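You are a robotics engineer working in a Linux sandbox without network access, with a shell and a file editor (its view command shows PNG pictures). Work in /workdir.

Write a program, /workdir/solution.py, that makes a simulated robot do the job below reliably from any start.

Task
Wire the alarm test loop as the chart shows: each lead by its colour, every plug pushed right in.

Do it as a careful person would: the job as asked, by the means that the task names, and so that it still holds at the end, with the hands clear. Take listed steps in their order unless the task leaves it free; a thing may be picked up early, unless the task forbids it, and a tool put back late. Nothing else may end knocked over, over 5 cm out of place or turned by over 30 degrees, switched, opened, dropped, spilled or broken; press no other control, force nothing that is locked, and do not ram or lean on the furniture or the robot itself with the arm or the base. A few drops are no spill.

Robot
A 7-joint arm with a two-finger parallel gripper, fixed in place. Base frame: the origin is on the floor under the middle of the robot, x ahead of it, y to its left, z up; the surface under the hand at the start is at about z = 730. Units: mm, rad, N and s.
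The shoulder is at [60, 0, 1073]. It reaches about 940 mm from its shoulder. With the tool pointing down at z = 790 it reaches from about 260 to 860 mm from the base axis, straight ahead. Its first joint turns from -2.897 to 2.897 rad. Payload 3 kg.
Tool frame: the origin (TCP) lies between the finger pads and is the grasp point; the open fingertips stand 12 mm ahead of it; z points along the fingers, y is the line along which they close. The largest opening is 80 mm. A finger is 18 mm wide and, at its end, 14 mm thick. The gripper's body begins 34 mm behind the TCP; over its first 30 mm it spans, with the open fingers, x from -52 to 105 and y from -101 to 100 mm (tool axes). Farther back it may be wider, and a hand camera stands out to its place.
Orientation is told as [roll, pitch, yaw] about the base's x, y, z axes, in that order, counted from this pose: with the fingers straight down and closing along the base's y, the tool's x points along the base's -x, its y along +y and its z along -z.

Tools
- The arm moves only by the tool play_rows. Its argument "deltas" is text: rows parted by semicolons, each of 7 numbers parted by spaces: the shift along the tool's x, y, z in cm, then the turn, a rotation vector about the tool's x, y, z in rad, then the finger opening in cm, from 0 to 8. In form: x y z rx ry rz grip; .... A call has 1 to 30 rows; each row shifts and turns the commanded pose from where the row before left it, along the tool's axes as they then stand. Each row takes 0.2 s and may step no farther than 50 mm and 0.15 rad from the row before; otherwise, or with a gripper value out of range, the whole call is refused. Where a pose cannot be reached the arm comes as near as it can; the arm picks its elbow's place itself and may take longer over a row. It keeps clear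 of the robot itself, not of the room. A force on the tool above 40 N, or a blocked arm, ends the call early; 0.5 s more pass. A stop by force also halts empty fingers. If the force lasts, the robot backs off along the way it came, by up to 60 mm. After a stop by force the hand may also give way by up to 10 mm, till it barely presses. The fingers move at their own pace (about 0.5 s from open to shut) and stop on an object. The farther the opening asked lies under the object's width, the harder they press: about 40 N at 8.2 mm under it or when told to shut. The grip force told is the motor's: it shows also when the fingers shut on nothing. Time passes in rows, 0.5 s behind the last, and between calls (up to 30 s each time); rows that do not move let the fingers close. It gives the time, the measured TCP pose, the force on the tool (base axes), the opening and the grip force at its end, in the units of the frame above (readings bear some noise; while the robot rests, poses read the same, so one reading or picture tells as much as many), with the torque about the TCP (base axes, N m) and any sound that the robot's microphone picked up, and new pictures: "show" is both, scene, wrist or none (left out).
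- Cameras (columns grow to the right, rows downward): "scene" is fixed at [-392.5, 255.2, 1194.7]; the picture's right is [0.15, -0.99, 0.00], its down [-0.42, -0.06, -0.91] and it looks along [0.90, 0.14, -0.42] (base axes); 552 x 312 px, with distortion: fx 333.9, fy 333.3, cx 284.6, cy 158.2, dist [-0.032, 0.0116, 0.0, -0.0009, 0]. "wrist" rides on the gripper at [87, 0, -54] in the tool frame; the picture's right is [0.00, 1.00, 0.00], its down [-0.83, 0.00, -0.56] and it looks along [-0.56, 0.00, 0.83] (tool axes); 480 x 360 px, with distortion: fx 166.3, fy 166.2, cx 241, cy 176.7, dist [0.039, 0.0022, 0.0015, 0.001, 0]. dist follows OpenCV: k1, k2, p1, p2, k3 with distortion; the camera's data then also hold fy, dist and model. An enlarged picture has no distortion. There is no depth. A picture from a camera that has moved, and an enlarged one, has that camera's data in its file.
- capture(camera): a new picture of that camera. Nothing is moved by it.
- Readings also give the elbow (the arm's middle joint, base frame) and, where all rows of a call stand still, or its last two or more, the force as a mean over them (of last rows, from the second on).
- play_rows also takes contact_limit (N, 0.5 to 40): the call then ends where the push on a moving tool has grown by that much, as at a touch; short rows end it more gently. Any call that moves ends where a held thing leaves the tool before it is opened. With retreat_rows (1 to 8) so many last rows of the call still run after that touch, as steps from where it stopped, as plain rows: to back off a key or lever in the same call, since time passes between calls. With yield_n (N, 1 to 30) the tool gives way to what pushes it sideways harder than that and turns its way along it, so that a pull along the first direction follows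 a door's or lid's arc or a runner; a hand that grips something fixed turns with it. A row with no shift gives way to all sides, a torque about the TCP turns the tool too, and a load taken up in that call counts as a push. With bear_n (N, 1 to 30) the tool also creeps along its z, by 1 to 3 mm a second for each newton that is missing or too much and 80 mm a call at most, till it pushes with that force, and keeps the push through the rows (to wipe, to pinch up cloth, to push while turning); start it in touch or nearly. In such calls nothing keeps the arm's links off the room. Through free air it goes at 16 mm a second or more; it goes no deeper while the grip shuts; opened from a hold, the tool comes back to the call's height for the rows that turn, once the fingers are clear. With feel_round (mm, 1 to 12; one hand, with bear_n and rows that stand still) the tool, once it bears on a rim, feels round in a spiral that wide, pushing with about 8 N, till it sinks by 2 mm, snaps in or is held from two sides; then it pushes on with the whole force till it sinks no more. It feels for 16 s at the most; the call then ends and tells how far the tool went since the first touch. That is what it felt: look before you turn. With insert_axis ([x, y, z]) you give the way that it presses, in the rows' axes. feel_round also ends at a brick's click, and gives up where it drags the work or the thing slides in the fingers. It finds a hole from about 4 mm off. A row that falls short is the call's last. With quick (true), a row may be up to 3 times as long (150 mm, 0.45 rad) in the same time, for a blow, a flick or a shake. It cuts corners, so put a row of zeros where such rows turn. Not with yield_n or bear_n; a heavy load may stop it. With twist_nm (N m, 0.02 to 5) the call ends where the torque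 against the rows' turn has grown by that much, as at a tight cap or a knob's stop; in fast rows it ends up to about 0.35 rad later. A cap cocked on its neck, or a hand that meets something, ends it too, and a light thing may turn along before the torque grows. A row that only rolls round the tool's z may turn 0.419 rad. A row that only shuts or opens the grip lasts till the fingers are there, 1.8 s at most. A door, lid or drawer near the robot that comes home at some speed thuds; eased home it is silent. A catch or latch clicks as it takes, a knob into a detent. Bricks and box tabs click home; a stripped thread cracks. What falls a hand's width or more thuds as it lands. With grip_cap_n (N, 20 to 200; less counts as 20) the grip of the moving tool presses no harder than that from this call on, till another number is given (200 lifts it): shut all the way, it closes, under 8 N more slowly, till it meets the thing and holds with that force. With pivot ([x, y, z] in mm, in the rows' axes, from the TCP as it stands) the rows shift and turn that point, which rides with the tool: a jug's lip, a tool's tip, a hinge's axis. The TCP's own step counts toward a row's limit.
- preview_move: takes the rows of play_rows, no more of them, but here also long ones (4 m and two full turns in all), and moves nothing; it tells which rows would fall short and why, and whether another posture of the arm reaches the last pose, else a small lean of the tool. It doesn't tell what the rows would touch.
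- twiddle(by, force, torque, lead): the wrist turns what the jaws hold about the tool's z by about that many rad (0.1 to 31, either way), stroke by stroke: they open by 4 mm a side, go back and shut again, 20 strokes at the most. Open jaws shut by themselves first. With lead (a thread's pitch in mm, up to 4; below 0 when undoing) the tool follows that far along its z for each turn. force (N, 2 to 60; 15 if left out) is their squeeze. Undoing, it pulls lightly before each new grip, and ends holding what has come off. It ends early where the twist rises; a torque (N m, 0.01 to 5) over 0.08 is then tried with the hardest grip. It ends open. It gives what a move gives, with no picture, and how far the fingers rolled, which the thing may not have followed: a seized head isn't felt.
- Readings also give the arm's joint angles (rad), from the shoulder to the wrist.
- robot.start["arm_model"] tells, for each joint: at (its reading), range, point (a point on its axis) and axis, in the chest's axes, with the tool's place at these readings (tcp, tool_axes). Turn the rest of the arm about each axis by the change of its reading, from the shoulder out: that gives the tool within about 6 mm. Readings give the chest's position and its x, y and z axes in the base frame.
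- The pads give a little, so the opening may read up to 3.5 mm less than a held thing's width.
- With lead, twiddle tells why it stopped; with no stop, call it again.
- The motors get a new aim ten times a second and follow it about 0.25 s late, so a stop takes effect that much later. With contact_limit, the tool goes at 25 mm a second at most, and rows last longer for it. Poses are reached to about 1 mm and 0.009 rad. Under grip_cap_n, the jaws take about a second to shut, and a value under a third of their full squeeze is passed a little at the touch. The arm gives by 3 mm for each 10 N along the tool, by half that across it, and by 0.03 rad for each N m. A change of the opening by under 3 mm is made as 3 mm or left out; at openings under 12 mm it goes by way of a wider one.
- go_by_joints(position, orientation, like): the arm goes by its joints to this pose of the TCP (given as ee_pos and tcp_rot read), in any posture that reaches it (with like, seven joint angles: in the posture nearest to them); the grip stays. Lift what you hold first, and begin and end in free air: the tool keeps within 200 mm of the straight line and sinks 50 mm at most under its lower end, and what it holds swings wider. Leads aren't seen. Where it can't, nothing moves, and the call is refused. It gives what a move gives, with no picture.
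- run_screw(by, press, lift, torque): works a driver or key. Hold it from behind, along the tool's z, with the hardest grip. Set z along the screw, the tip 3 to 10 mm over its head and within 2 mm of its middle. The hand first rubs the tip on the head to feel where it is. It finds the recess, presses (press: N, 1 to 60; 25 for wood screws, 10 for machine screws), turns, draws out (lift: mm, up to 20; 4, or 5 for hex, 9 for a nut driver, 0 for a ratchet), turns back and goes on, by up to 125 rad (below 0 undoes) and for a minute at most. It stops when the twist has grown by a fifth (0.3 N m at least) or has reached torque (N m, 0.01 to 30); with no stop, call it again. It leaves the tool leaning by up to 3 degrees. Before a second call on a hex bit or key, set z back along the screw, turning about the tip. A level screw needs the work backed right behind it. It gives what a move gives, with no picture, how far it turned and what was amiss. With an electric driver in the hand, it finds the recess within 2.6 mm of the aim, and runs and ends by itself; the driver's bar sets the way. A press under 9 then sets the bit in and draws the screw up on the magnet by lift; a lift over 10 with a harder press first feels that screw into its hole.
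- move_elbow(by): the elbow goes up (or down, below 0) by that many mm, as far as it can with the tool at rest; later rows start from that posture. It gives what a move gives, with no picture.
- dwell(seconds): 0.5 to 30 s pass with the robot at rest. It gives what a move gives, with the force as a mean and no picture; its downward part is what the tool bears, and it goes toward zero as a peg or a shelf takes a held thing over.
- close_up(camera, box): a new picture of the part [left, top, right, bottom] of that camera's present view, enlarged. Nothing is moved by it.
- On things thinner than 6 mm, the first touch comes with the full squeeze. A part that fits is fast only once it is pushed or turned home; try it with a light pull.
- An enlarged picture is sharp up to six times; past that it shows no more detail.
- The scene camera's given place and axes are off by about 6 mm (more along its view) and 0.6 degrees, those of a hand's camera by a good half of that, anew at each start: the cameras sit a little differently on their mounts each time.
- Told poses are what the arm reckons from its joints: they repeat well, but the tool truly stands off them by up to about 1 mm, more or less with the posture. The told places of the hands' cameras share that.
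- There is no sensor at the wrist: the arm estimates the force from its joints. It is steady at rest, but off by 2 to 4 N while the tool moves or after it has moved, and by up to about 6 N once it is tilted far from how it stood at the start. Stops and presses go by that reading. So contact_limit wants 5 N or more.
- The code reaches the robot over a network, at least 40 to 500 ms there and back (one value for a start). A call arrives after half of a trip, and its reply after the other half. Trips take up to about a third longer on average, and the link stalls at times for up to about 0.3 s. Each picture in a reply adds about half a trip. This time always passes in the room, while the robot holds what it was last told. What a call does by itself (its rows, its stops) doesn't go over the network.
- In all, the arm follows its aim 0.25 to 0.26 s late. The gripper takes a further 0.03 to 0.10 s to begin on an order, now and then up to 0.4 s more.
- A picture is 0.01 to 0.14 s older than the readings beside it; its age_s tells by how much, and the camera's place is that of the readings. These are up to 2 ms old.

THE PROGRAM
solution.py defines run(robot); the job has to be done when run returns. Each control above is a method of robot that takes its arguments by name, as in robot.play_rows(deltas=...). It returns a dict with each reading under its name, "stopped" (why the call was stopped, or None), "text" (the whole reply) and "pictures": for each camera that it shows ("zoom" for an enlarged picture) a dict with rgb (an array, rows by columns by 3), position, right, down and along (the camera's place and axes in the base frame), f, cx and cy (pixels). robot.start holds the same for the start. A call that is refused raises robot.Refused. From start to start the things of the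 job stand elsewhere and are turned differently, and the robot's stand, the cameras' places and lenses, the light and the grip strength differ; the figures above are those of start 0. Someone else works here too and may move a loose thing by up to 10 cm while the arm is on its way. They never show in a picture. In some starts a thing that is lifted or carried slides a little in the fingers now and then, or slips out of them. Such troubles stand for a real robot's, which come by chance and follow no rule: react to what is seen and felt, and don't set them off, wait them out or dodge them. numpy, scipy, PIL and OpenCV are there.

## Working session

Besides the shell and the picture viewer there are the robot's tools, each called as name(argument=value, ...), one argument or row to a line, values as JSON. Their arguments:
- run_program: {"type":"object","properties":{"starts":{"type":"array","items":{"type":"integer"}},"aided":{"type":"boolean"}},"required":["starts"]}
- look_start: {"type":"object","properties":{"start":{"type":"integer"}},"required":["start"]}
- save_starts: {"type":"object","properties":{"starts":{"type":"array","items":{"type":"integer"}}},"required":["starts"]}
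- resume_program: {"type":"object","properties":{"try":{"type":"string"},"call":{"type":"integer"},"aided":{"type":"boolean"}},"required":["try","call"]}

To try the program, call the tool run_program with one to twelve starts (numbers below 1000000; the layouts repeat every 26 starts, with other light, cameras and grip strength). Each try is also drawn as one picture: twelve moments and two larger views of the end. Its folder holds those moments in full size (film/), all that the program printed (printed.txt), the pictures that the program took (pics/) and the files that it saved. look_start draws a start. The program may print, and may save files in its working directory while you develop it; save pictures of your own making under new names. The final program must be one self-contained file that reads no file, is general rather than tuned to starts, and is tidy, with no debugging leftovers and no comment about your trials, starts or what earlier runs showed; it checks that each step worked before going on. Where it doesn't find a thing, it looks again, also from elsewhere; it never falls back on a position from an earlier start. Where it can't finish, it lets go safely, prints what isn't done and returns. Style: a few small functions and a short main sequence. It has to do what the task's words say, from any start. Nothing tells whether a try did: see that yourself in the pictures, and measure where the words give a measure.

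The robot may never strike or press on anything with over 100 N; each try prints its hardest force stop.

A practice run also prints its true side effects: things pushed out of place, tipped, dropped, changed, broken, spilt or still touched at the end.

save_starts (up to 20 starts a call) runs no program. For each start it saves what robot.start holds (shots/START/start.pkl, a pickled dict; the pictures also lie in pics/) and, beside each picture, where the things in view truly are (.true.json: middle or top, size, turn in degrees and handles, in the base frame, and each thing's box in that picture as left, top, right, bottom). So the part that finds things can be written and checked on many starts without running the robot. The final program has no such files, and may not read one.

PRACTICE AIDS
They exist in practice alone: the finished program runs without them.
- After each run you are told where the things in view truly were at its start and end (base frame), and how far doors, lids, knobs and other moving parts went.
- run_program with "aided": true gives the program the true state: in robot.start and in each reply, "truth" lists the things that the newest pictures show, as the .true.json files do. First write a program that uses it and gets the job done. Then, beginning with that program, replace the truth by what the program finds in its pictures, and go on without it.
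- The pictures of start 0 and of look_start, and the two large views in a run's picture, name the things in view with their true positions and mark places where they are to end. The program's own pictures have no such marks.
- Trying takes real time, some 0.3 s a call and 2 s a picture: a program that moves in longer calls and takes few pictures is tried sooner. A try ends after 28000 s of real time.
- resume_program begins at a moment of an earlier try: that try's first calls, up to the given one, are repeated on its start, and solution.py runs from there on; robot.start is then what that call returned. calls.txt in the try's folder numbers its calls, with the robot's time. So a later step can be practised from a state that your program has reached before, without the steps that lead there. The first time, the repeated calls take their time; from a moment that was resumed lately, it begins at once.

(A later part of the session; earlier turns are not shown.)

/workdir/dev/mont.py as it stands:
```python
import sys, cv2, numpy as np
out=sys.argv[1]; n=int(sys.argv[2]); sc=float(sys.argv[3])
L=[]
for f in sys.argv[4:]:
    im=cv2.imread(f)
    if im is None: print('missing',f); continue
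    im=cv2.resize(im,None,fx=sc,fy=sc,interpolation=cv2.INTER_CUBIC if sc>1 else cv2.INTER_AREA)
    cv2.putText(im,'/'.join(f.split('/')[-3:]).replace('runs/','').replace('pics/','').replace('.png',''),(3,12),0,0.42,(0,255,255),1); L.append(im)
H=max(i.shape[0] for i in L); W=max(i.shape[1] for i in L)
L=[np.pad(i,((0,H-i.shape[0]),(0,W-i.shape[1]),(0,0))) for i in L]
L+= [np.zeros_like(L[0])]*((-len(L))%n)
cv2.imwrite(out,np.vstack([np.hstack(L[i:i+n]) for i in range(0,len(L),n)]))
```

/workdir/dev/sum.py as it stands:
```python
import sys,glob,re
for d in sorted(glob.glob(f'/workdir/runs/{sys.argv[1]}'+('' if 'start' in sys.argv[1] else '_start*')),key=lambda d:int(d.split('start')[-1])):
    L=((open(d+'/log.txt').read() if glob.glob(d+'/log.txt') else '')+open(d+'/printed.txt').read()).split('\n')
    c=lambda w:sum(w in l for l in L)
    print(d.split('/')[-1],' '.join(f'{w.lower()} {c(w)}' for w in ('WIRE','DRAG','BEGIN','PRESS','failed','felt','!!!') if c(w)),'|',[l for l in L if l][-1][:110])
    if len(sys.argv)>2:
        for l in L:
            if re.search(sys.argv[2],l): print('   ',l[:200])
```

run_program(
  starts=[20,0,12,13,16,3,15,17,18],
)

```text
start 20: the program ran to its end; ended at 865 s after 549 calls; force stops 0; side effects: none; picture: runs/028_start20/film.png
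truly, at the start (base frame, mm): red lead middle [359.0, 445.0, 733.0]; red plug middle [123.0, 430.0, 737.0], turned 93.0 degrees; red plug middle [594.0, 459.0, 737.0], turned 93.0 degrees; yellow lead middle [470.0, 295.0, 733.0]; yellow plug middle [234.0, 298.0, 737.0], turned 90.0 degrees; yellow plug middle [706.0, 294.0, 737.0], turned 90.0 degrees; green lead middle [542.0, 372.0, 734.0]; green plug middle [309.0, 355.0, 737.0], turned 100.0 degrees; green plug middle [776.0, 362.0, 737.0], turned 90.0 degrees; blue lead middle [434.0, 365.0, 733.0]; blue plug middle [209.0, 376.0, 737.0], turned 107.0 degrees; blue plug middle [661.0, 345.0, 737.0], turned 100.0 degrees; orange lead middle [444.0, 491.0, 733.0]; orange plug middle [208.0, 503.0, 737.0], turned 87.0 degrees; orange plug middle [679.0, 481.0, 737.0], turned 87.0 degrees; yellow dust cap middle [35.0, 370.0, 744.0], turned 0.0 degrees
truly, at the end (base frame, mm): red lead middle [327.0, 424.0, 742.0]; red plug middle [165.0, 516.0, 761.0], turned 0.0 degrees; red plug middle [489.0, 516.0, 761.0], turned -180.0 degrees; yellow lead middle [308.0, 408.0, 745.0]; yellow plug middle [298.0, 516.0, 761.0], turned 0.0 degrees; yellow plug middle [223.0, 516.0, 761.0], turned 180.0 degrees; green lead middle [466.0, 396.0, 742.0]; green plug middle [356.0, 516.0, 761.0], turned 0.0 degrees; green plug middle [564.0, 516.0, 761.0], turned -180.0 degrees; blue lead middle [671.0, 389.0, 742.0]; blue plug middle [622.0, 516.0, 761.0], turned 0.0 degrees; blue plug middle [697.0, 516.0, 761.0], turned -180.0 degrees; orange lead middle [597.0, 429.0, 744.0]; orange plug middle [431.0, 516.0, 761.0], turned -180.0 degrees; orange plug middle [755.0, 516.0, 761.0], turned 0.0 degrees; yellow dust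 cap middle [35.0, 370.0, 744.0], turned 0.0 degrees

start 0: the program ran to its end; ended at 919 s after 541 calls; force stops 0; side effects: none; picture: runs/028_start0/film.png
truly, at the start (base frame, mm): red lead middle [317.0, 433.0, 733.0]; red plug middle [84.0, 392.0, 737.0], turned 100.0 degrees; red plug middle [550.0, 471.0, 737.0], turned 100.0 degrees; yellow lead middle [479.0, 299.0, 733.0]; yellow plug middle [243.0, 290.0, 737.0], turned 92.0 degrees; yellow plug middle [714.0, 310.0, 737.0], turned 92.0 degrees; green lead middle [422.0, 488.0, 733.0]; green plug middle [186.0, 478.0, 737.0], turned 93.0 degrees; green plug middle [658.0, 499.0, 737.0], turned 93.0 degrees; blue lead middle [319.0, 343.0, 733.0]; blue plug middle [83.0, 343.0, 737.0], turned 90.0 degrees; blue plug middle [555.0, 344.0, 737.0], turned 90.0 degrees; orange lead middle [413.0, 411.0, 733.0]; orange plug middle [178.0, 381.0, 737.0], turned 98.0 degrees; orange plug middle [646.0, 443.0, 737.0], turned 98.0 degrees; yellow dust cap middle [-15.0, 370.0, 744.0], turned 0.0 degrees
truly, at the end (base frame, mm): red lead middle [276.0, 424.0, 742.0]; red plug middle [115.0, 516.0, 761.0], turned 0.0 degrees; red plug middle [439.0, 516.0, 761.0], turned -180.0 degrees; yellow lead middle [247.0, 428.0, 745.0]; yellow plug middle [248.0, 516.0, 761.0], turned 0.0 degrees; yellow plug middle [173.0, 516.0, 761.0], turned -180.0 degrees; green lead middle [413.0, 396.0, 742.0]; green plug middle [514.0, 516.0, 761.0], turned 0.0 degrees; green plug middle [306.0, 516.0, 761.0], turned -180.0 degrees; blue lead middle [620.0, 390.0, 742.0]; blue plug middle [647.0, 516.0, 761.0], turned 0.0 degrees; blue plug middle [572.0, 516.0, 761.0], turned -180.0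 degrees; orange lead middle [546.0, 425.0, 742.0]; orange plug middle [705.0, 516.0, 761.0], turned 0.0 degrees; orange plug middle [381.0, 516.0, 761.0], turned -180.0 degrees; yellow dust cap middle [-15.0, 370.0, 744.0], turned 0.0 degrees

start 12: the program ran to its end; ended at 1186 s after 616 calls; force stops 0; side effects: none; picture: runs/028_start12/film.png
truly, at the start (base frame, mm): red lead middle [354.0, 399.0, 734.0]; red plug middle [119.0, 379.0, 737.0], turned 94.0 degrees; red plug middle [590.0, 410.0, 737.0], turned 93.0 degrees; yellow lead middle [518.0, 348.0, 735.0]; yellow plug middle [318.0, 464.0, 737.0], turned 61.0 degrees; yellow plug middle [731.0, 335.0, 737.0], turned 116.0 degrees; green lead middle [546.0, 489.0, 733.0]; green plug middle [311.0, 485.0, 737.0], turned 88.0 degrees; green plug middle [782.0, 500.0, 737.0], turned 92.0 degrees; blue lead middle [360.0, 305.0, 733.0]; blue plug middle [125.0, 288.0, 737.0], turned 94.0 degrees; blue plug middle [593.0, 339.0, 737.0], turned 103.0 degrees; orange lead middle [459.0, 421.0, 733.0]; orange plug middle [228.0, 374.0, 737.0], turned 99.0 degrees; orange plug middle [690.0, 472.0, 737.0], turned 102.0 degrees
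truly, at the end (base frame, mm): red lead middle [331.0, 427.0, 741.0]; red plug middle [489.0, 516.0, 761.0], turned 0.0 degrees; red plug middle [165.0, 516.0, 761.0], turned -180.0 degrees; yellow lead middle [301.0, 415.0, 748.0]; yellow plug middle [298.0, 516.0, 761.0], turned 178.0 degrees; yellow plug middle [223.0, 516.0, 761.0], turned 178.0 degrees; green lead middle [461.0, 395.0, 744.0]; green plug middle [564.0, 516.0, 761.0], turned 0.0 degrees; green plug middle [356.0, 516.0, 761.0], turned 180.0 degrees; blue lead middle [669.0, 391.0, 740.0]; blue plug middle [697.0, 516.0, 761.0], turned 0.0 degrees; blue plug middle [622.0, 516.0, 761.0], turned 180.0 degrees; orange lead middle [598.0, 425.0, 746.0]; orange plug middle [755.0, 516.0, 761.0], turned 0.0 degrees; orange plug middle [431.0, 516.0, 761.0], turned 180.0 degrees; yellow dust cap middle [35.0, 370.0, 744.0], turned 0.0 degrees

start 13: the program ran to its end; ended at 1264 s after 690 calls; force stops 1, the hardest at 43 N; side effects: none; picture: runs/028_start13/film.png
truly, at the start (base frame, mm): red lead middle [380.0, 436.0, 733.0]; red plug middle [145.0, 455.0, 737.0], turned 85.0 degrees; red plug middle [615.0, 416.0, 737.0], turned 85.0 degrees; yellow lead middle [553.0, 298.0, 733.0]; yellow plug middle [318.0, 281.0, 737.0], turned 99.0 degrees; yellow plug middle [789.0, 302.0, 737.0], turned 91.0 degrees; green lead middle [503.0, 490.0, 733.0]; green plug middle [267.0, 491.0, 737.0], turned 90.0 degrees; green plug middle [739.0, 491.0, 737.0], turned 90.0 degrees; blue lead middle [468.0, 311.0, 733.0]; blue plug middle [233.0, 296.0, 737.0], turned 97.0 degrees; blue plug middle [704.0, 327.0, 737.0], turned 94.0 degrees; orange lead middle [510.0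, 410.0, 733.0]; orange plug middle [276.0, 436.0, 737.0], turned 84.0 degrees; orange plug middle [745.0, 386.0, 737.0], turned 84.0 degrees; alarm cover middle [-15.0, 540.0, 752.0], turned 0.0 degrees
truly, at the end (base frame, mm): red lead middle [337.0, 427.0, 747.0]; red plug middle [489.0, 516.0, 761.0], turned 0.0 degrees; red plug middle [165.0, 516.0, 761.0], turned 180.0 degrees; yellow lead middle [288.0, 394.0, 741.0]; yellow plug middle [298.0, 516.0, 761.0], turned 0.0 degrees; yellow plug middle [223.0, 516.0, 761.0], turned 180.0 degrees; green lead middle [459.0, 395.0, 745.0]; green plug middle [356.0, 516.0, 761.0], turned 0.0 degrees; green plug middle [564.0, 516.0, 761.0], turned 180.0 degrees; blue lead middle [631.0, 394.0, 741.0]; blue plug middle [697.0, 516.0, 761.0], turned 0.0 degrees; blue plug middle [622.0, 516.0, 761.0], turned 180.0 degrees; orange lead middle [595.0, 423.0, 746.0]; orange plug middle [755.0, 516.0, 761.0], turned 0.0 degrees; orange plug middle [431.0, 516.0, 761.0], turned 180.0 degrees; yellow dust cap middle [35.0, 370.0, 744.0], turned 0.0 degrees

start 16: the program ran to its end; ended at 992 s after 527 calls; force stops 0; side effects: none; picture: runs/028_start16/film.png
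truly, at the start (base frame, mm): red lead middle [325.0, 418.0, 734.0]; red plug middle [91.0, 417.0, 737.0], turned 88.0 degrees; red plug middle [552.0, 467.0, 737.0], turned 113.0 degrees; yellow lead middle [452.0, 280.0, 733.0]; yellow plug middle [216.0, 287.0, 737.0], turned 88.0 degrees; yellow plug middle [688.0, 274.0, 737.0], turned 88.0 degrees; green lead middle [464.0, 431.0, 734.0]; green plug middle [241.0, 496.0, 737.0], turned 83.0 degrees; green plug middle [691.0, 398.0, 737.0], turned 93.0 degrees; blue lead middle [377.0, 360.0, 733.0]; blue plug middle [141.0, 372.0, 737.0], turned 87.0 degrees; blue plug middle [613.0, 350.0, 737.0], turned 87.0 degrees; orange lead middle [427.0, 437.0, 733.0]; orange plug middle [194.0, 456.0, 737.0], turned 90.0 degrees; orange plug middle [660.0, 449.0, 737.0], turned 95.0 degrees
truly, at the end (base frame, mm): red lead middle [277.0, 424.0, 741.0]; red plug middle [115.0, 516.0, 761.0], turned 0.0 degrees; red plug middle [439.0, 516.0, 761.0], turned -178.0 degrees; yellow lead middle [217.0, 389.0, 742.0]; yellow plug middle [248.0, 516.0, 761.0], turned 1.0 degrees; yellow plug middle [173.0, 516.0, 761.0], turned 180.0 degrees; green lead middle [416.0, 397.0, 743.0]; green plug middle [514.0, 516.0, 761.0], turned 0.0 degrees; green plug middle [306.0, 516.0, 761.0], turned -180.0 degrees; blue lead middle [585.0, 395.0, 743.0]; blue plug middle [572.0, 516.0, 761.0], turned 180.0 degrees; orange lead middle [545.0, 427.0, 741.0]; orange plug middle [381.0, 516.0, 761.0], turned 0.0 degrees; orange plug middle [705.0, 516.0, 761.0], turned -180.0 degrees; yellow dust cap middle [-15.0, 370.0, 744.0], turned 0.0 degrees; alarm cover middle [-65.0, 540.0, 752.0], turned 0.0 degrees

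start 3: the program ran to its end; ended at 1958 s after 1294 calls; force stops 0; side effects: none; picture: runs/028_start3/film.png
truly, at the start (base frame, mm): red lead middle [359.0, 435.0, 733.0]; red plug middle [125.0, 469.0, 737.0], turned 82.0 degrees; red plug middle [592.0, 399.0, 737.0], turned 81.0 degrees; yellow lead middle [391.0, 340.0, 733.0]; yellow plug middle [160.0, 382.0, 737.0], turned 85.0 degrees; yellow plug middle [621.0, 296.0, 737.0], turned 82.0 degrees; green lead middle [518.0, 350.0, 733.0]; green plug middle [283.0, 378.0, 737.0], turned 83.0 degrees; green plug middle [752.0, 324.0, 737.0], turned 85.0 degrees; blue lead middle [406.0, 368.0, 735.0]; blue plug middle [179.0, 339.0, 737.0], turned 85.0 degrees; blue plug middle [597.0, 490.0, 737.0], turned 137.0 degrees; orange lead middle [444.0, 469.0, 733.0]; orange plug middle [210.0, 505.0, 737.0], turned 82.0 degrees; orange plug middle [677.0, 436.0, 737.0], turned 82.0 degrees
truly, at the end (base frame, mm): red lead middle [326.0, 426.0, 740.0]; red plug middle [489.0, 516.0, 761.0], turned 0.0 degrees; red plug middle [165.0, 516.0, 761.0], turned -180.0 degrees; yellow lead middle [281.0, 391.0, 742.0]; yellow plug middle [298.0, 516.0, 761.0], turned 0.0 degrees; yellow plug middle [223.0, 516.0, 761.0], turned 180.0 degrees; green lead middle [464.0, 396.0, 744.0]; green plug middle [356.0, 516.0, 761.0], turned 0.0 degrees; green plug middle [564.0, 516.0, 761.0], turned -180.0 degrees; blue lead middle [659.0, 389.0, 742.0]; blue plug middle [697.0, 516.0, 761.0], turned 0.0 degrees; blue plug middle [622.0, 516.0, 761.0], turned 180.0 degrees; orange lead middle [607.0, 428.0, 746.0]; orange plug middle [431.0, 516.0, 761.0], turned 0.0 degrees; orange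 plug middle [755.0, 515.0, 761.0], turned 180.0 degrees; yellow dust cap middle [35.0, 370.0, 744.0], turned 0.0 degrees
Not done: the orange plug for socket 5 from the left is not right in.
Not done: the red plug for socket 6 from the left is not right in.

start 15: the program ran to its end; ended at 996 s after 548 calls; force stops 0; side effects: none; picture: runs/028_start15/film.png
truly, at the start (base frame, mm): red lead middle [519.0, 493.0, 733.0]; red plug middle [283.0, 500.0, 737.0], turned 88.0 degrees; red plug middle [755.0, 486.0, 737.0], turned 88.0 degrees; yellow lead middle [450.0, 291.0, 733.0]; yellow plug middle [214.0, 298.0, 737.0], turned 89.0 degrees; yellow plug middle [686.0, 286.0, 737.0], turned 89.0 degrees; green lead middle [524.0, 342.0, 733.0]; green plug middle [288.0, 352.0, 737.0], turned 88.0 degrees; green plug middle [759.0, 333.0, 737.0], turned 88.0 degrees; blue lead middle [389.0, 434.0, 733.0]; blue plug middle [156.0, 429.0, 737.0], turned 82.0 degrees; blue plug middle [620.0, 472.0, 737.0], turned 92.0 degrees; orange lead middle [522.0, 389.0, 734.0]; orange plug middle [312.0, 474.0, 737.0], turned 59.0 degrees; orange plug middle [741.0, 418.0, 737.0], turned 113.0 degrees
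truly, at the end (base frame, mm): red lead middle [325.0, 428.0, 743.0]; red plug middle [489.0, 516.0, 761.0], turned -180.0 degrees; red plug middle [165.0, 516.0, 761.0], turned 0.0 degrees; yellow lead middle [289.0, 396.0, 744.0]; yellow plug middle [298.0, 516.0, 761.0], turned 0.0 degrees; yellow plug middle [223.0, 516.0, 761.0], turned -180.0 degrees; green lead middle [463.0, 396.0, 743.0]; green plug middle [356.0, 516.0, 761.0], turned 0.0 degrees; green plug middle [564.0, 516.0, 761.0], turned -180.0 degrees; blue lead middle [600.0, 424.0, 751.0]; blue plug middle [697.0, 516.0, 761.0], turned 0.0 degrees; blue plug middle [622.0, 516.0, 761.0], turned 180.0 degrees; orange lead middle [594.0, 425.0, 743.0]; orange plug middle [431.0, 516.0, 761.0], turned 0.0 degrees; orange plug middle [755.0, 516.0, 761.0], turned -180.0 degrees; yellow dust cap middle [35.0, 370.0, 744.0], turned 0.0 degrees

start 17: the program ran to its end; ended at 1155 s after 693 calls; force stops 0; side effects: none; picture: runs/028_start17/film.png
truly, at the start (base frame, mm): red lead middle [280.0, 467.0, 733.0]; red plug middle [47.0, 480.0, 737.0], turned 92.0 degrees; red plug middle [511.0, 469.0, 737.0], turned 103.0 degrees; yellow lead middle [307.0, 286.0, 733.0]; yellow plug middle [71.0, 286.0, 737.0], turned 90.0 degrees; yellow plug middle [543.0, 288.0, 737.0], turned 90.0 degrees; green lead middle [357.0, 390.0, 733.0]; green plug middle [121.0, 387.0, 737.0], turned 91.0 degrees; green plug middle [593.0, 394.0, 737.0], turned 91.0 degrees; blue lead middle [399.0, 351.0, 733.0]; blue plug middle [163.0, 347.0, 737.0], turned 91.0 degrees; blue plug middle [635.0, 357.0, 737.0], turned 91.0 degrees; orange lead middle [356.0, 472.0, 734.0];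 orange plug middle [125.0, 432.0, 737.0], turned 91.0 degrees; orange plug middle [587.0, 506.0, 737.0], turned 88.0 degrees; alarm cover middle [-115.0, 540.0, 752.0], turned 0.0 degrees
truly, at the end (base frame, mm): red lead middle [225.0, 425.0, 741.0]; red plug middle [389.0, 516.0, 761.0], turned 0.0 degrees; red plug middle [65.0, 516.0, 761.0], turned -180.0 degrees; yellow lead middle [179.0, 392.0, 742.0]; yellow plug middle [123.0, 516.0, 761.0], turned 0.0 degrees; yellow plug middle [198.0, 516.0, 761.0], turned -180.0 degrees; green lead middle [360.0, 398.0, 742.0]; green plug middle [256.0, 516.0, 761.0], turned 0.0 degrees; green plug middle [464.0, 516.0, 761.0], turned -180.0 degrees; blue lead middle [573.0, 390.0, 741.0]; blue plug middle [522.0, 516.0, 761.0], turned 0.0 degrees; blue plug middle [597.0, 516.0, 761.0], turned -180.0 degrees; orange lead middle [498.0, 426.0, 749.0]; orange plug middle [655.0, 516.0, 761.0], turned 0.0 degrees; orange plug middle [331.0, 516.0, 761.0], turned -180.0 degrees; yellow dust cap middle [-65.0, 370.0, 744.0], turned 0.0 degrees

start 18: the program ran to its end; ended at 819 s after 515 calls; force stops 0; side effects: none; picture: runs/028_start18/film.png
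truly, at the start (base frame, mm): red lead middle [391.0, 493.0, 733.0]; red plug middle [156.0, 478.0, 737.0], turned 93.0 degrees; red plug middle [627.0, 505.0, 737.0], turned 93.0 degrees; yellow lead middle [473.0, 299.0, 733.0]; yellow plug middle [243.0, 346.0, 737.0], turned 70.0 degrees; yellow plug middle [709.0, 282.0, 737.0], turned 87.0 degrees; green lead middle [379.0, 345.0, 733.0]; green plug middle [151.0, 289.0, 737.0], turned 101.0 degrees; green plug middle [611.0, 382.0, 737.0], turned 89.0 degrees; blue lead middle [316.0, 342.0, 733.0]; blue plug middle [80.0, 355.0, 737.0], turned 85.0 degrees; blue plug middle [550.0, 318.0, 737.0], turned 83.0 degrees; orange lead middle [488.0, 453.0, 733.0]; orange plug middle [253.0, 477.0, 737.0], turned 85.0 degrees; orange plug middle [723.0, 430.0, 737.0], turned 84.0 degrees; yellow dust cap middle [-15.0, 370.0, 744.0], turned 0.0 degrees
truly, at the end (base frame, mm): red lead middle [275.0, 428.0, 743.0]; red plug middle [115.0, 516.0, 761.0], turned -180.0 degrees; red plug middle [439.0, 516.0, 761.0], turned 0.0 degrees; yellow lead middle [223.0, 389.0, 742.0]; yellow plug middle [248.0, 516.0, 761.0], turned 0.0 degrees; yellow plug middle [173.0, 516.0, 761.0], turned -180.0 degrees; green lead middle [416.0, 396.0, 743.0]; green plug middle [514.0, 516.0, 761.0], turned 0.0 degrees; green plug middle [306.0, 516.0, 761.0], turned 180.0 degrees; blue lead middle [622.0, 389.0, 742.0]; blue plug middle [572.0, 516.0, 761.0], turned 0.0 degrees; blue plug middle [647.0, 516.0, 761.0], turned -180.0 degrees; orange lead middle [545.0, 426.0, 742.0]; orange plug middle [381.0, 516.0, 761.0], turned 0.0 degrees; orange plug middle [705.0, 516.0, 761.0], turned -180.0 degrees; yellow dust cap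 middle [-15.0, 370.0, 744.0], turned 0.0 degrees
```

```bash
cd /workdir; python3 dev/sum.py 028 'failed|no snap|way (None|False)|BEGIN|PRESS|hooked|!!!.*F[ ;(]|pop|seat |gaps'
```

```text
028_start0 wire 10 drag 1 begin 1 !!! 2 | 919 gaps [-0.6 -1.2 -1.2 0.3 -0.6 0.0 0.6 -0.5 -0.5 0.1]
    503 seat 3 0.50 0.56 0.92
    503 seat 6 0.59 0.27 0.92
    580 seat 6 0.63 1.05 0.93
    627 seat 6 0.59 0.56 0.93
    627 #10 BEGIN_ANEW c0.0 z40 [90.0 15.0 0.0] 24 1 yellow [141.2 -152.0] -16.77
    640 !!! {'heard': 'pop'} [174.6 447.3 769.2] [-2.0 -1.8 -2.7]
    704 seat 6 0.86 0.43 0.92
    753 seat 6 0.56 0.76 0.92
    919 seat 6 0.58 0.76 0.92
    919 gaps [-0.6 -1.2 -1.2 0.3 -0.6 0.0 0.6 -0.5 -0.5 0.1]
028_start3 wire 11 drag 8 press 21 failed 1 !!! 5 | Not done: the red plug for socket 6 from the left is not right in.
    734 hooked
    850 failed stopped in row 20: the held thing left the tool; the commanded pose is now the measured one
    874 seat 4 -0.61 0.03 0.78
    874 seat 5 3.46 -0.21 0.80
    874 seat 6 -0.49 -0.86 0.72
    874 #17 PRESS_IN c0.0 z40 [90.0 15.0 0.0] 24 5 3.46
    909 no snap
    922 seat 3 -0.34 -0.81 0.89
    922 seat 4 -0.60 -0.53 0.78
    922 seat 5 2.15 -0.56 0.91
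    922 seat 6 -1.10 -0.98 0.73
    922 #18 PRESS_IN c0.0 z40 [90.0 15.0 0.0] 24 5 2.15
    952 no snap
    965 seat 3 -0.52 -0.28 0.86
    965 seat 4 -0.87 -0.01 0.78
    965 seat 5 3.87 -0.38 0.96
    965 seat 6 -0.53 -1.08 0.72
    965 #19 PRESS_IN c0.0 z40 [90.0 15.0 0.0] 24 5 3.87
    998 no snap
    1010 seat 3 -0.65 -0.15 0.84
    1010 seat 4 3.76 -0.01 0.81
    1010 seat 5 3.67 -0.22 0.96
    1010 seat 6 -1.11 -0.89 0.71
    1010 #20 PRESS_IN c0.0 z40 [90.0 15.0 0.0] 24 4 3.76
    1041 no snap
    1053 seat 3 -0.72 -0.66 0.84
    1053 seat 4 3.76 -0.51 0.83
    1053 seat 5 3.65 -0.44 0.96
    1053 seat 6 -0.58 -0.48 0.72
    1053 #21 PRESS_IN c0.0 z40 [90.0 15.0 0.0] 24 4 3.76
    1083 no snap
    1094 seat 3 -0.71 -0.40 0.85
    1094 seat 4 3.48 -0.26 0.83
    1094 seat 5 3.70 -0.24 0.96
    1094 seat 6 -0.86 -0.92 0.71
    1094 #22 PRESS_IN c0.0 z40 [90.0 15.0 0.0] 24 4 3.48
    1126 no snap
    1138 seat 3 -0.65 -0.40 0.84
    1138 seat 4 3.75 -0.24 0.81
    1138 seat 5 3.92 -0.24 0.96
    1138 seat 6 -0.78 -0.82 0.72
    1215 seat 5 2.07 -0.38 0.99
    1264 seat 5 1.75 -0.58 0.99
    1264 #25 PRESS_IN c0.0 z40 [90.0 15.0 0.0] 24 4 0
    1299 no snap
    1312 seat 5 1.92 -0.58 0.99
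    1312 #26 PRESS_IN c0.0 z40 [90.0 15.0 0.0] 24 5 1.92
    1349 no snap
    1362 #27 PRESS_IN c0.0 z40 [90.0 15.0 0.0] 24 4 0
    1395 no snap
    1407 #28 PRESS_IN c0.0 z40 [90.0 15.0 0.0] 24 5 0
    1442 no snap
    1455 #29 PRESS_IN c0.0 z40 [90.0 15.0 0.0] 24 4 0
    1488 no snap
    1500 #30 PRESS_IN c0.0 z40 [90.0 15.0 0.0] 24 5 0
    1533 no snap
    1546 #31 PRESS_IN c0.0 z40 [90.0 15.0 0.0] 24 5 0
    1580 no snap
    1592 #32 PRESS_IN c0.0 z40 [90.0 15.0 0.0] 24 4 0
    1626 no snap
    1638 #33 PRESS_IN c0.0 z40 [90.0 15.0 0.0] 24 5 0
    1671 no snap
    1684 #34 PRESS_IN c0.0 z40 [90.0 15.0 0.0] 24 4 0
    1716 no snap
    1728 #35 PRESS_IN c0.0 z40 [90.0 15.0 0.0] 24 4 0
    1761 no snap
    1773 #36 PRESS_IN c0.0 z40 [90.0 15.0 0.0] 24 5 0
    1807 no snap
    1819 #37 PRESS_IN c0.0 z40 [90.0 15.0 0.0] 24 5 0
    1853 no snap
    1866 #38 PRESS_IN c0.0 z40 [90.0 15.0 0.0] 24 4 0
    1899 no snap
    1911 #39 PRESS_IN c0.0 z40 [90.0 15.0 0.0] 24 5 0
    1945 no snap
    1958 gaps [0.0 -0.6 -0.7 -0.6 -1.1 -0.8 -0.6 -1.6 -1.7 -1.1]
028_start12 wire 11 drag 6 failed 1 !!! 3 | 1185 gaps [-0.5 -1.4 -1.5 -0.6 -1.4 -0.8 -0.5 -1.7 -2.0 -1.5]
    619 failed stopped in row 7: the force on the tool changed by as much as was asked; the commanded pose now lies on the row's line, as far along as the tool got
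    1185 gaps [-0.5 -1.4 -1.5 -0.6 -1.4 -0.8 -0.5 -1.7 -2.0 -1.5]
028_start13 wire 10 drag 10 begin 1 !!! 3 | 1264 gaps [-0.7 -1.4 -1.4 -0.7 -1.2 -0.8 -1.2 -1.7 -1.8 -1.4]
    569 !!! {'stopped': 'stopped in row 4: F at 43 N ; '} [689.7 473.7 771.2] [-3.7 -4.9 7.1]
    733 #14 BEGIN_ANEW c0.0 z40 [90.0 20.0 -18.0] 24 9 orange [-75.1 -176.0] -159.55
    751 !!! {'heard': 'pop'} [751.6 444.3 770.1] [0.9 -0.3 -0.7]
    1264 gaps [-0.7 -1.4 -1.4 -0.7 -1.2 -0.8 -1.2 -1.7 -1.8 -1.4]
028_start15 wire 10 drag 2 press 1 felt 1 !!! 2 | 996 gaps [-0.2 -0.8 -0.9 -0.1 -1.1 -0.5 -0.4 -1.4 -2.0 -1.1]
    171 no snap
    184 #3 PRESS_IN c0.0 z40 [90.0 15.0 0.0] 24 0 0.18
    996 gaps [-0.2 -0.8 -0.9 -0.1 -1.1 -0.5 -0.4 -1.4 -2.0 -1.1]
028_start16 wire 10 drag 2 !!! 2 | 991 gaps [-0.3 -0.8 -0.9 -0.3 -1.2 -0.5 -0.1 -1.5 -1.7 -0.6]
    991 gaps [-0.3 -0.8 -0.9 -0.3 -1.2 -0.5 -0.1 -1.5 -1.7 -0.6]
028_start17 wire 10 drag 10 press 1 !!! 1 | 1154 gaps [-0.3 -0.8 -0.8 -0.3 -1.0 -0.7 -0.4 -1.5 -1.7 -0.8]
    33 seat 0 48.54 -7.65 0.63
    369 seat 9 10.89 -25.65 0.62
    444 seat 9 6.60 -20.00 0.57
    491 seat 9 6.44 -18.48 0.58
    521 seat 9 6.64 -14.31 0.58
    598 seat 9 7.28 -12.09 0.59
    645 seat 9 6.95 -10.25 0.58
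    674 seat 9 9.32 -13.21 0.60
    704 seat 9 12.42 -14.44 0.66
    734 seat 9 14.17 -11.32 0.54
    763 seat 9 12.84 -10.63 0.55
    793 seat 9 12.99 -1.98 0.54
    822 seat 9 13.31 -10.29 0.55
    900 no snap
    911 #19 PRESS_IN c0.0 z40 [90.0 15.0 0.0] 24 9 0
    1154 gaps [-0.3 -0.8 -0.8 -0.3 -1.0 -0.7 -0.4 -1.5 -1.7 -0.8]
028_start18 wire 10 drag 2 | 819 gaps [0.2 -0.5 -0.8 0.2 -0.9 -0.6 -0.6 -1.8 -2.2 -1.6]
    819 gaps [0.2 -0.5 -0.8 0.2 -0.9 -0.6 -0.6 -1.8 -2.2 -1.6]
028_start20 wire 10 drag 1 begin 1 felt 1 !!! 3 | 865 gaps [-0.3 -1.1 -1.1 -2.1 -2.7 -2.0 0.3 -0.8 -1.0 -0.3]
    128 seat 0 0.90 0.53 0.97
    364 #6 BEGIN_ANEW c0.0 z40 [90.0 20.0 -18.0] 24 9 orange [-75.1 -176.0] -159.55
    377 !!! {'heard': 'pop'} [751.8 445.6 769.5] [-0.2 3.0 0.1]
    559 seat 6 0.59 0.38 0.91
    600 seat 3 0.98 0.23 0.93
    600 seat 5 0.60 0.06 0.98
    865 gaps [-0.3 -1.1 -1.1 -2.1 -2.7 -2.0 0.3 -0.8 -1.0 -0.3]
```

```bash
cd /workdir && awk '$1>=700 && $1<=1010' runs/028_start3/log.txt | cut -c1-190; python3 dev/mont.py dev/m.png 2 1 runs/028_start3/b1[4-9].png runs/028_start3/b2[35].png
```

```text
710 #13 DRAG [195.3 -106.0 14.6] [90.0 6.0] [-0.0 -40.0 0.0]
723 dragged [0.0 -40.0 -0.0] [4.6 11.3 2.4] 0.00
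734 !!! {'stopped': "stopped in row 1: the force on the tool changed by as much as was asked; the commanded pose now lies on the row's line, as far along as the tool got"} [649.9 397.2 808.3
734 hooked
754 #14 DRAG [-159.4 -164.5 14.6] [105.0 6.0] [37.0 15.3 0.0]
765 !!! {'stopped': "stopped in row 4: the force on the tool changed by as much as was asked; the commanded pose now lies on the row's line, as far along as the tool got"} [307.6 358.4 746.4
765 dragged [6.8 3.1 1.8] [-0.6 -1.4 6.7] 0.00
784 #15 DRAG [-164.6 -168.5 15.5] [60.0 14.0] [37.0 -15.3 0.0]
798 dragged [37.0 -15.3 -0.0] [-3.2 1.2 6.4] 0.00
818 #16 WIRE blue [239.9 -140.8] -1.44 c4.1 z19 [-1.4 20.0 0.0] 26 8 blue [-141.2 -152.0] -163.23
826 again [-0.1 0.4 0.0] 0.87
829 down [0.4 0.0 0.5] [-1.0 -0.4 2.1]
831 gap 12.10
850 !!! {'stopped': 'stopped in row 20: the held thing left the tool; ', 'heard': 'thud'} [560.4 404.9 1230.3] [-1.4 -1.8 -0.4]
850 failed stopped in row 20: the held thing left the tool; the commanded pose is now the measured one
874 seat 4 -0.61 0.03 0.78
874 seat 5 3.46 -0.21 0.80
874 seat 6 -0.49 -0.86 0.72
874 #17 PRESS_IN c0.0 z40 [90.0 15.0 0.0] 24 5 3.46
885 down [-0.2 0.3 -0.3] [-0.4 -1.0 3.3]
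887 gap 12.80
889   push 0.00 of 23 [0.0 0.0 0.0] 0.00 None
890   push 0.10 of 23 [-1.9 -9.4 1.6] 0.00 None
892   push 2.70 of 23 [-1.5 -12.3 1.7] 0.00 None
893   push 6.20 of 23 [-3.6 -11.7 1.6] 0.00 None
894   push 8.40 of 23 [-1.0 -11.4 1.6] 0.00 None
895   push 8.40 of 23 [-2.5 -19.1 2.4] 0.03 None
896   push 8.50 of 23 [-2.1 -22.5 1.6] 0.03 None
897   push 8.60 of 23 [-1.9 -23.2 1.8] 0.03 None
898   push 9.30 of 23 [-2.3 -23.2 2.0] -0.03 None
899   push 10.30 of 23 [-0.3 -22.6 0.8] 0.00 None
900   push 10.40 of 23 [-0.6 -23.3 1.3] -0.03 None
901   push 11.30 of 23 [-1.2 -24.0 0.6] 0.00 None
902   push 11.30 of 23 [-1.5 -25.4 1.0] -0.03 None
903   push 11.80 of 23 [1.1 -22.8 0.1] -0.03 None
904   push 12.60 of 23 [-1.2 -23.9 0.9] -0.03 None
905   push 13.10 of 23 [0.4 -23.0 -0.8] -0.03 None
906   push 13.60 of 23 [-0.9 -23.9 0.6] 0.03 None
907   push 13.70 of 23 [-0.4 -23.1 0.5] 0.03 None
908   push 14.10 of 23 [-0.3 -24.5 0.2] 0.03 None
909   push 14.50 of 23 [-0.7 -23.2 -0.8] None None
909 no snap
922 seat 3 -0.34 -0.81 0.89
922 seat 4 -0.60 -0.53 0.78
922 seat 5 2.15 -0.56 0.91
922 seat 6 -1.10 -0.98 0.73
922 #18 PRESS_IN c0.0 z40 [90.0 15.0 0.0] 24 5 2.15
930 down [0.5 0.2 -0.3] [-0.9 -1.3 1.2]
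932 gap 12.80
934   push 0.00 of 23 [0.0 0.0 0.0] 0.00 None
936   push 0.00 of 23 [-1.1 -7.9 1.4] 0.00 None
937   push 1.80 of 23 [-0.9 -10.3 2.3] 0.00 None
938   push 5.30 of 23 [-1.0 -11.5 1.7] 0.00 None
939   push 5.90 of 23 [-2.5 -17.8 1.9] 0.00 None
940   push 7.70 of 23 [-0.7 -19.5 1.6] 0.00 None
941   push 7.70 of 23 [-1.3 -22.8 2.6] 0.03 None
942   push 7.50 of 23 [-2.5 -25.0 4.2] 0.03 None
943   push 7.50 of 23 [0.0 -21.7 1.0] 0.03 None
944   push 7.60 of 23 [-0.8 -25.5 2.1] -0.03 None
945   push 7.50 of 23 [1.1 -22.5 1.9] -0.03 None
946   push 8.00 of 23 [-2.0 -27.3 2.4] -0.03 None
947   push 8.70 of 23 [0.5 -23.1 0.9] -0.03 None
948   push 9.20 of 23 [-0.1 -24.1 0.9] -0.03 None
949   push 9.60 of 23 [0.4 -23.7 0.3] -0.03 None
950   push 10.10 of 23 [-1.9 -24.0 1.2] 0.03 None
950   push 10.00 of 23 [-0.5 -25.2 -0.7] 0.03 None
952   push 10.20 of 23 [1.6 -23.5 -1.2] 0.03 None
952   push 9.90 of 23 [-1.0 -22.6 -1.4] None None
952 no snap
965 seat 3 -0.52 -0.28 0.86
965 seat 4 -0.87 -0.01 0.78
965 seat 5 3.87 -0.38 0.96
965 seat 6 -0.53 -1.08 0.72
965 #19 PRESS_IN c0.0 z40 [90.0 15.0 0.0] 24 5 3.87
974 down [-0.1 -0.1 -0.4] [-1.1 -1.1 1.6]
975 gap 12.90
978   push 0.00 of 23 [0.0 0.0 0.0] 0.00 None
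979   push 0.80 of 23 [-1.1 -5.2 0.3] 0.00 None
980   push 2.10 of 23 [-1.3 -11.8 2.3] 0.00 None
981   push 3.00 of 23 [-2.1 -15.8 3.2] 0.00 None
982   push 8.10 of 23 [0.4 -10.7 -0.3] 0.00 None
983   push 9.80 of 23 [-2.5 -14.5 1.8] 0.00 None
984   push 11.20 of 23 [-0.2 -18.1 0.9] 0.00 None
986   push 11.30 of 23 [-0.5 -22.5 1.6] 0.03 None
987   push 11.50 of 23 [-1.4 -24.8 1.3] 0.03 None
988   push 11.60 of 23 [-1.1 -21.9 -0.8] 0.03 None
988   push 12.00 of 23 [-3.1 -24.2 2.4] -0.03 None
989   push 13.00 of 23 [0.4 -25.7 1.8] 0.00 None
990   push 13.00 of 23 [0.1 -24.6 1.1] -0.03 None
991   push 13.40 of 23 [0.0 -22.1 -0.1] -0.03 None
992   push 14.20 of 23 [1.4 -24.1 -0.5] -0.03 None
993   push 14.70 of 23 [0.6 -23.6 0.6] -0.03 None
994   push 15.50 of 23 [-1.8 -24.0 0.8] -0.03 None
995   push 16.30 of 23 [0.3 -22.2 0.4] 0.03 None
996   push 16.40 of 23 [0.0 -22.5 0.0] 0.03 None
997   push 16.80 of 23 [-1.2 -25.8 -0.8] 0.03 None
998   push 16.90 of 23 [0.0 -22.9 -0.7] None None
998 no snap
1010 seat 3 -0.65 -0.15 0.84
1010 seat 4 3.76 -0.01 0.81
1010 seat 5 3.67 -0.22 0.96
1010 seat 6 -1.11 -0.89 0.71
1010 #20 PRESS_IN c0.0 z40 [90.0 15.0 0.0] 24 4 3.76
```

View /workdir/dev/m.png

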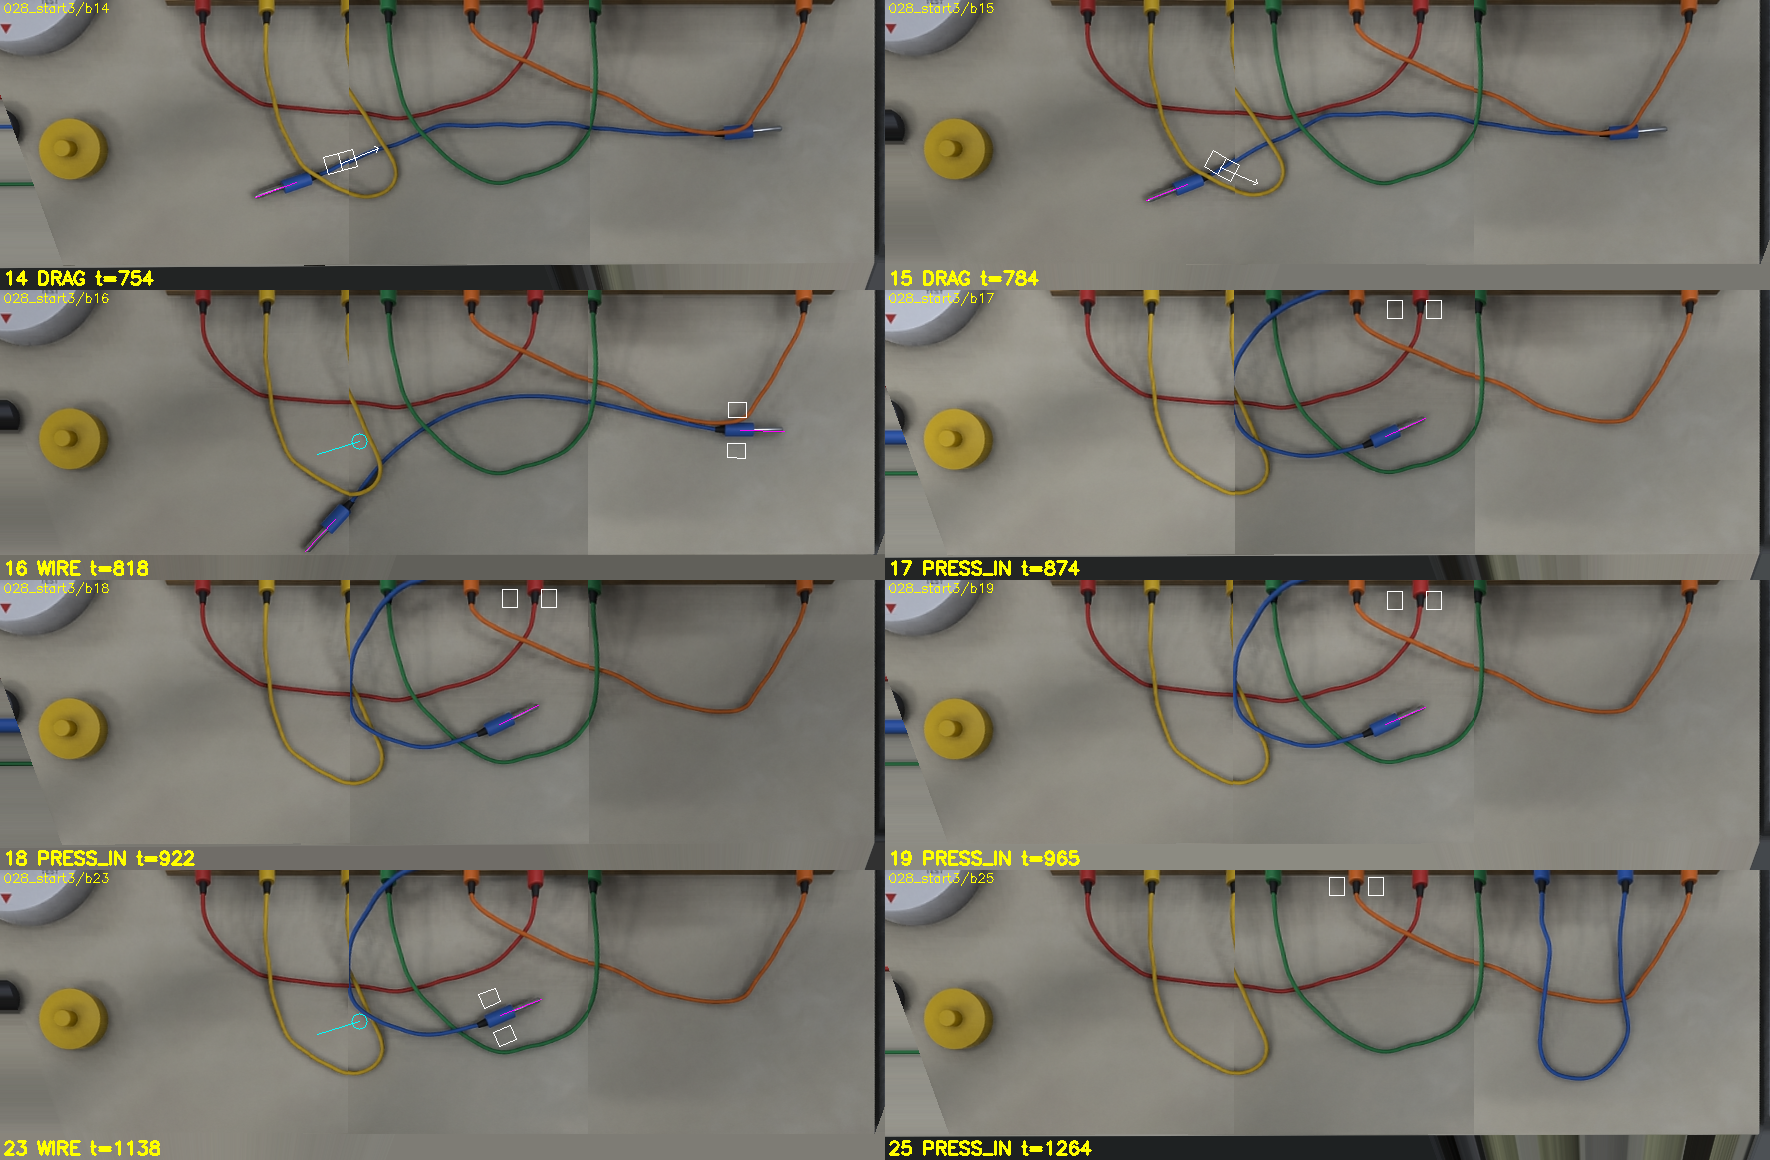

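```bash
cd /workdir && grep -l "left the tool" runs/*/log.txt runs/*/printed.txt 2>/dev/null; grep -h "!!!.*left the tool" runs/*/log.txt runs/*/printed.txt | cut -c1-200; echo; awk '$1>=150 && $1<=215' runs/028_start15/log.txt | cut -c1-120; echo;  awk '$1>=1264 && $1<=1290' runs/028_start3/log.txt | cut -c1-120; echo; awk '$1>=535 && $1<=590' runs/028_start13/log.txt | cut -c1-220
```

```text
runs/028_start3/log.txt
runs/017_start4/printed.txt
850 !!! {'stopped': 'stopped in row 20: the held thing left the tool; ', 'heard': 'thud'} [560.4 404.9 1230.3] [-1.4 -1.8 -0.4]
585 !!! {'stopped': 'stopped in row 3: the held thing left the tool; the commanded pose is now the measured one'} [224.0 390.3 825.4] [0.0 -0.9 -0.5]

159 in hand [1.1 0.5 9.2] -3.16 was [-1.8 0.0 12.3] 10.00 0.98
159 way (27.0, np.float64(0.0))
166 entered 17.85 [0.0 -4.0 -2.1]
166   push 0.00 of 9.15 [-0.8 -4.6 -1.3] 0.00 None
167   push 1.10 of 9.15 [-1.5 -9.3 0.2] 0.00 None
168   push 2.30 of 9.15 [-1.6 -15.1 2.5] 0.00 None
170   push 7.00 of 9.15 [0.2 -8.6 1.4] 0.00 None
171   push 10.40 of 9.15 [0.4 -9.5 1.8] 0.00 None
171 no snap
184 #3 PRESS_IN c0.0 z40 [90.0 15.0 0.0] 24 0 0.18
196 down [-0.5 0.4 -0.2] [1.0 0.5 1.3]
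198 gap 12.50
200   push 0.00 of 23 [0.0 0.0 0.0] 0.00 None
202   push 1.90 of 23 [0.1 -3.9 1.5] 0.00 None
203   push 3.60 of 23 [0.2 -7.6 2.6] 0.00 None
204   push 4.90 of 23 [0.1 -12.2 2.3] 0.00 None
205   push 5.90 of 23 [-0.1 -17.4 3.3] 0.00 None
206   push 11.40 of 23 [0.6 -10.2 0.1] 0.00 None
208   push 14.00 of 23 [0.1 -10.9 0.5] 0.00 None
209   push 15.80 of 23 [1.0 -14.3 1.2] 0.00 snap
210   push 15.90 of 23 [-0.2 -24.2 2.1] 0.03 None

1264 seat 5 1.75 -0.58 0.99
1264 #25 PRESS_IN c0.0 z40 [90.0 15.0 0.0] 24 4 0
1273 down [0.6 0.8 -0.0] [0.0 -1.3 0.7]
1274 gap 12.90
1277   push 0.00 of 23 [0.0 0.0 0.0] 0.00 None
1278   push 1.60 of 23 [-0.6 -2.5 0.6] 0.00 None
1279   push 2.70 of 23 [-1.6 -8.9 1.9] 0.00 None
1281   push 3.60 of 23 [-3.1 -13.6 1.5] 0.00 None
1282   push 8.40 of 23 [-1.6 -9.6 -1.1] 0.00 None
1283   push 11.40 of 23 [0.0 -9.1 -0.6] 0.00 None
1284   push 14.40 of 23 [-0.6 -9.4 0.0] 0.00 None
1285   push 14.50 of 23 [-3.2 -17.0 1.9] 0.00 None
1286   push 14.50 of 23 [-2.0 -23.8 3.1] 0.03 None
1287   push 14.50 of 23 [-1.8 -21.1 0.2] 0.03 None
1288   push 14.60 of 23 [-2.1 -25.5 2.7] 0.03 None
1289   push 14.80 of 23 [-2.2 -25.3 1.9] -0.03 None
1290   push 14.70 of 23 [-0.8 -24.7 -0.1] -0.03 None

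540 dragged [-37.0 -15.3 -0.0] [2.8 0.1 3.3] 0.00
557 #10 DRAG [227.5 -45.3 16.2] [75.0 22.0] [-49.5 -49.5 0.0]
569 !!! {'stopped': 'stopped in row 4: F at 43 N ; '} [689.7 473.7 771.2] [-3.7 -4.9 7.1]
569 dragged [2.7 0.2 25.0] [-3.7 -4.9 7.1] 0.00
587 #11 DRAG [-122.6 -56.2 14.6] [75.0 6.0] [92.4 -38.3 0.0]
```

```bash
cd /workdir && python3 dev/mont.py dev/m.png 2 1 runs/028_start13/b0[0-9].png runs/028_start13/b1[0-5].png; grep -E '^[0-9]+ #' runs/028_start13/log.txt | head -22 | cut -c1-130
```

```text
35 #0 DRAG [-140.1 -29.8 15.5] [90.0 14.0] [91.9 -91.9 0.0]
72 #1 WIRE yellow [320.0 -217.0] 0.00 c1.4 z15 [0.0 10.0 0.0] 26 1 yellow [133.1 -176.0] -20.45
153 #2 WIRE yellow [150.8 -176.7] -23.57 c2.6 z18 [-23.6 10.0 0.0] 26 2
206 #3 DRAG [231.6 -25.8 16.2] [90.0 22.0] [-32.5 -78.5 0.0]
238 #4 WIRE red [158.0 -109.0] 0.00 c2.8 z18 [0.0 10.0 0.0] 26 0 red [77.3 -170.0] -19.52
315 #5 WIRE red [71.0 -173.6] 2.84 c2.5 z18 [2.8 10.0 0.0] 26 5
363 #6 WIRE blue [-216.4 -223.6] -172.86 c2.3 z16 [-172.9 20.0 0.0] 26 8 blue [-133.1 -176.0] -159.55
445 #7 WIRE blue [-116.4 -171.1] -157.41 c2.8 z18 [-157.4 10.0 0.0] 26 7
496 #8 DRAG [222.3 -46.7 14.6] [75.0 6.0] [-49.5 -49.5 0.0]
526 #9 DRAG [228.7 -128.4 14.6] [90.0 6.0] [-37.0 -15.3 0.0]
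557 #10 DRAG [227.5 -45.3 16.2] [75.0 22.0] [-49.5 -49.5 0.0]
587 #11 DRAG [-122.6 -56.2 14.6] [75.0 6.0] [92.4 -38.3 0.0]
621 #12 DRAG [-41.4 -91.3 14.6] [90.0 6.0] [28.3 -28.3 0.0]
652 #13 WIRE orange [-171.9 -122.1] 170.42 c6.6 z20 [170.4 25.0 -14.0] 26 9 orange [-89.6 -128.0] -166.83
733 #14 BEGIN_ANEW c0.0 z40 [90.0 20.0 -18.0] 24 9 orange [-75.1 -176.0] -159.55
816 #15 WIRE orange [-69.3 -154.9] -149.77 c1.4 z15 [-149.8 10.0 0.0] 26 4
867 #16 DRAG [277.3 -45.5 16.2] [75.0 22.0] [-49.5 -49.5 0.0]
899 #17 DRAG [-57.7 -92.0 14.6] [75.0 6.0] [40.0 0.0 0.0]
930 #18 DRAG [275.6 -49.4 16.2] [75.0 22.0] [-38.9 -38.9 0.0]
961 #19 WIRE green [291.5 -137.5] -53.91 c3.0 z15 [-41.9 10.0 0.0] 32 6 green [-274.2 -152.0] -163.23
1039 #20 WIRE green [-271.1 -151.5] 166.33 c1.4 z15 [166.3 10.0 0.0] 26 3
1264 #21 END
```

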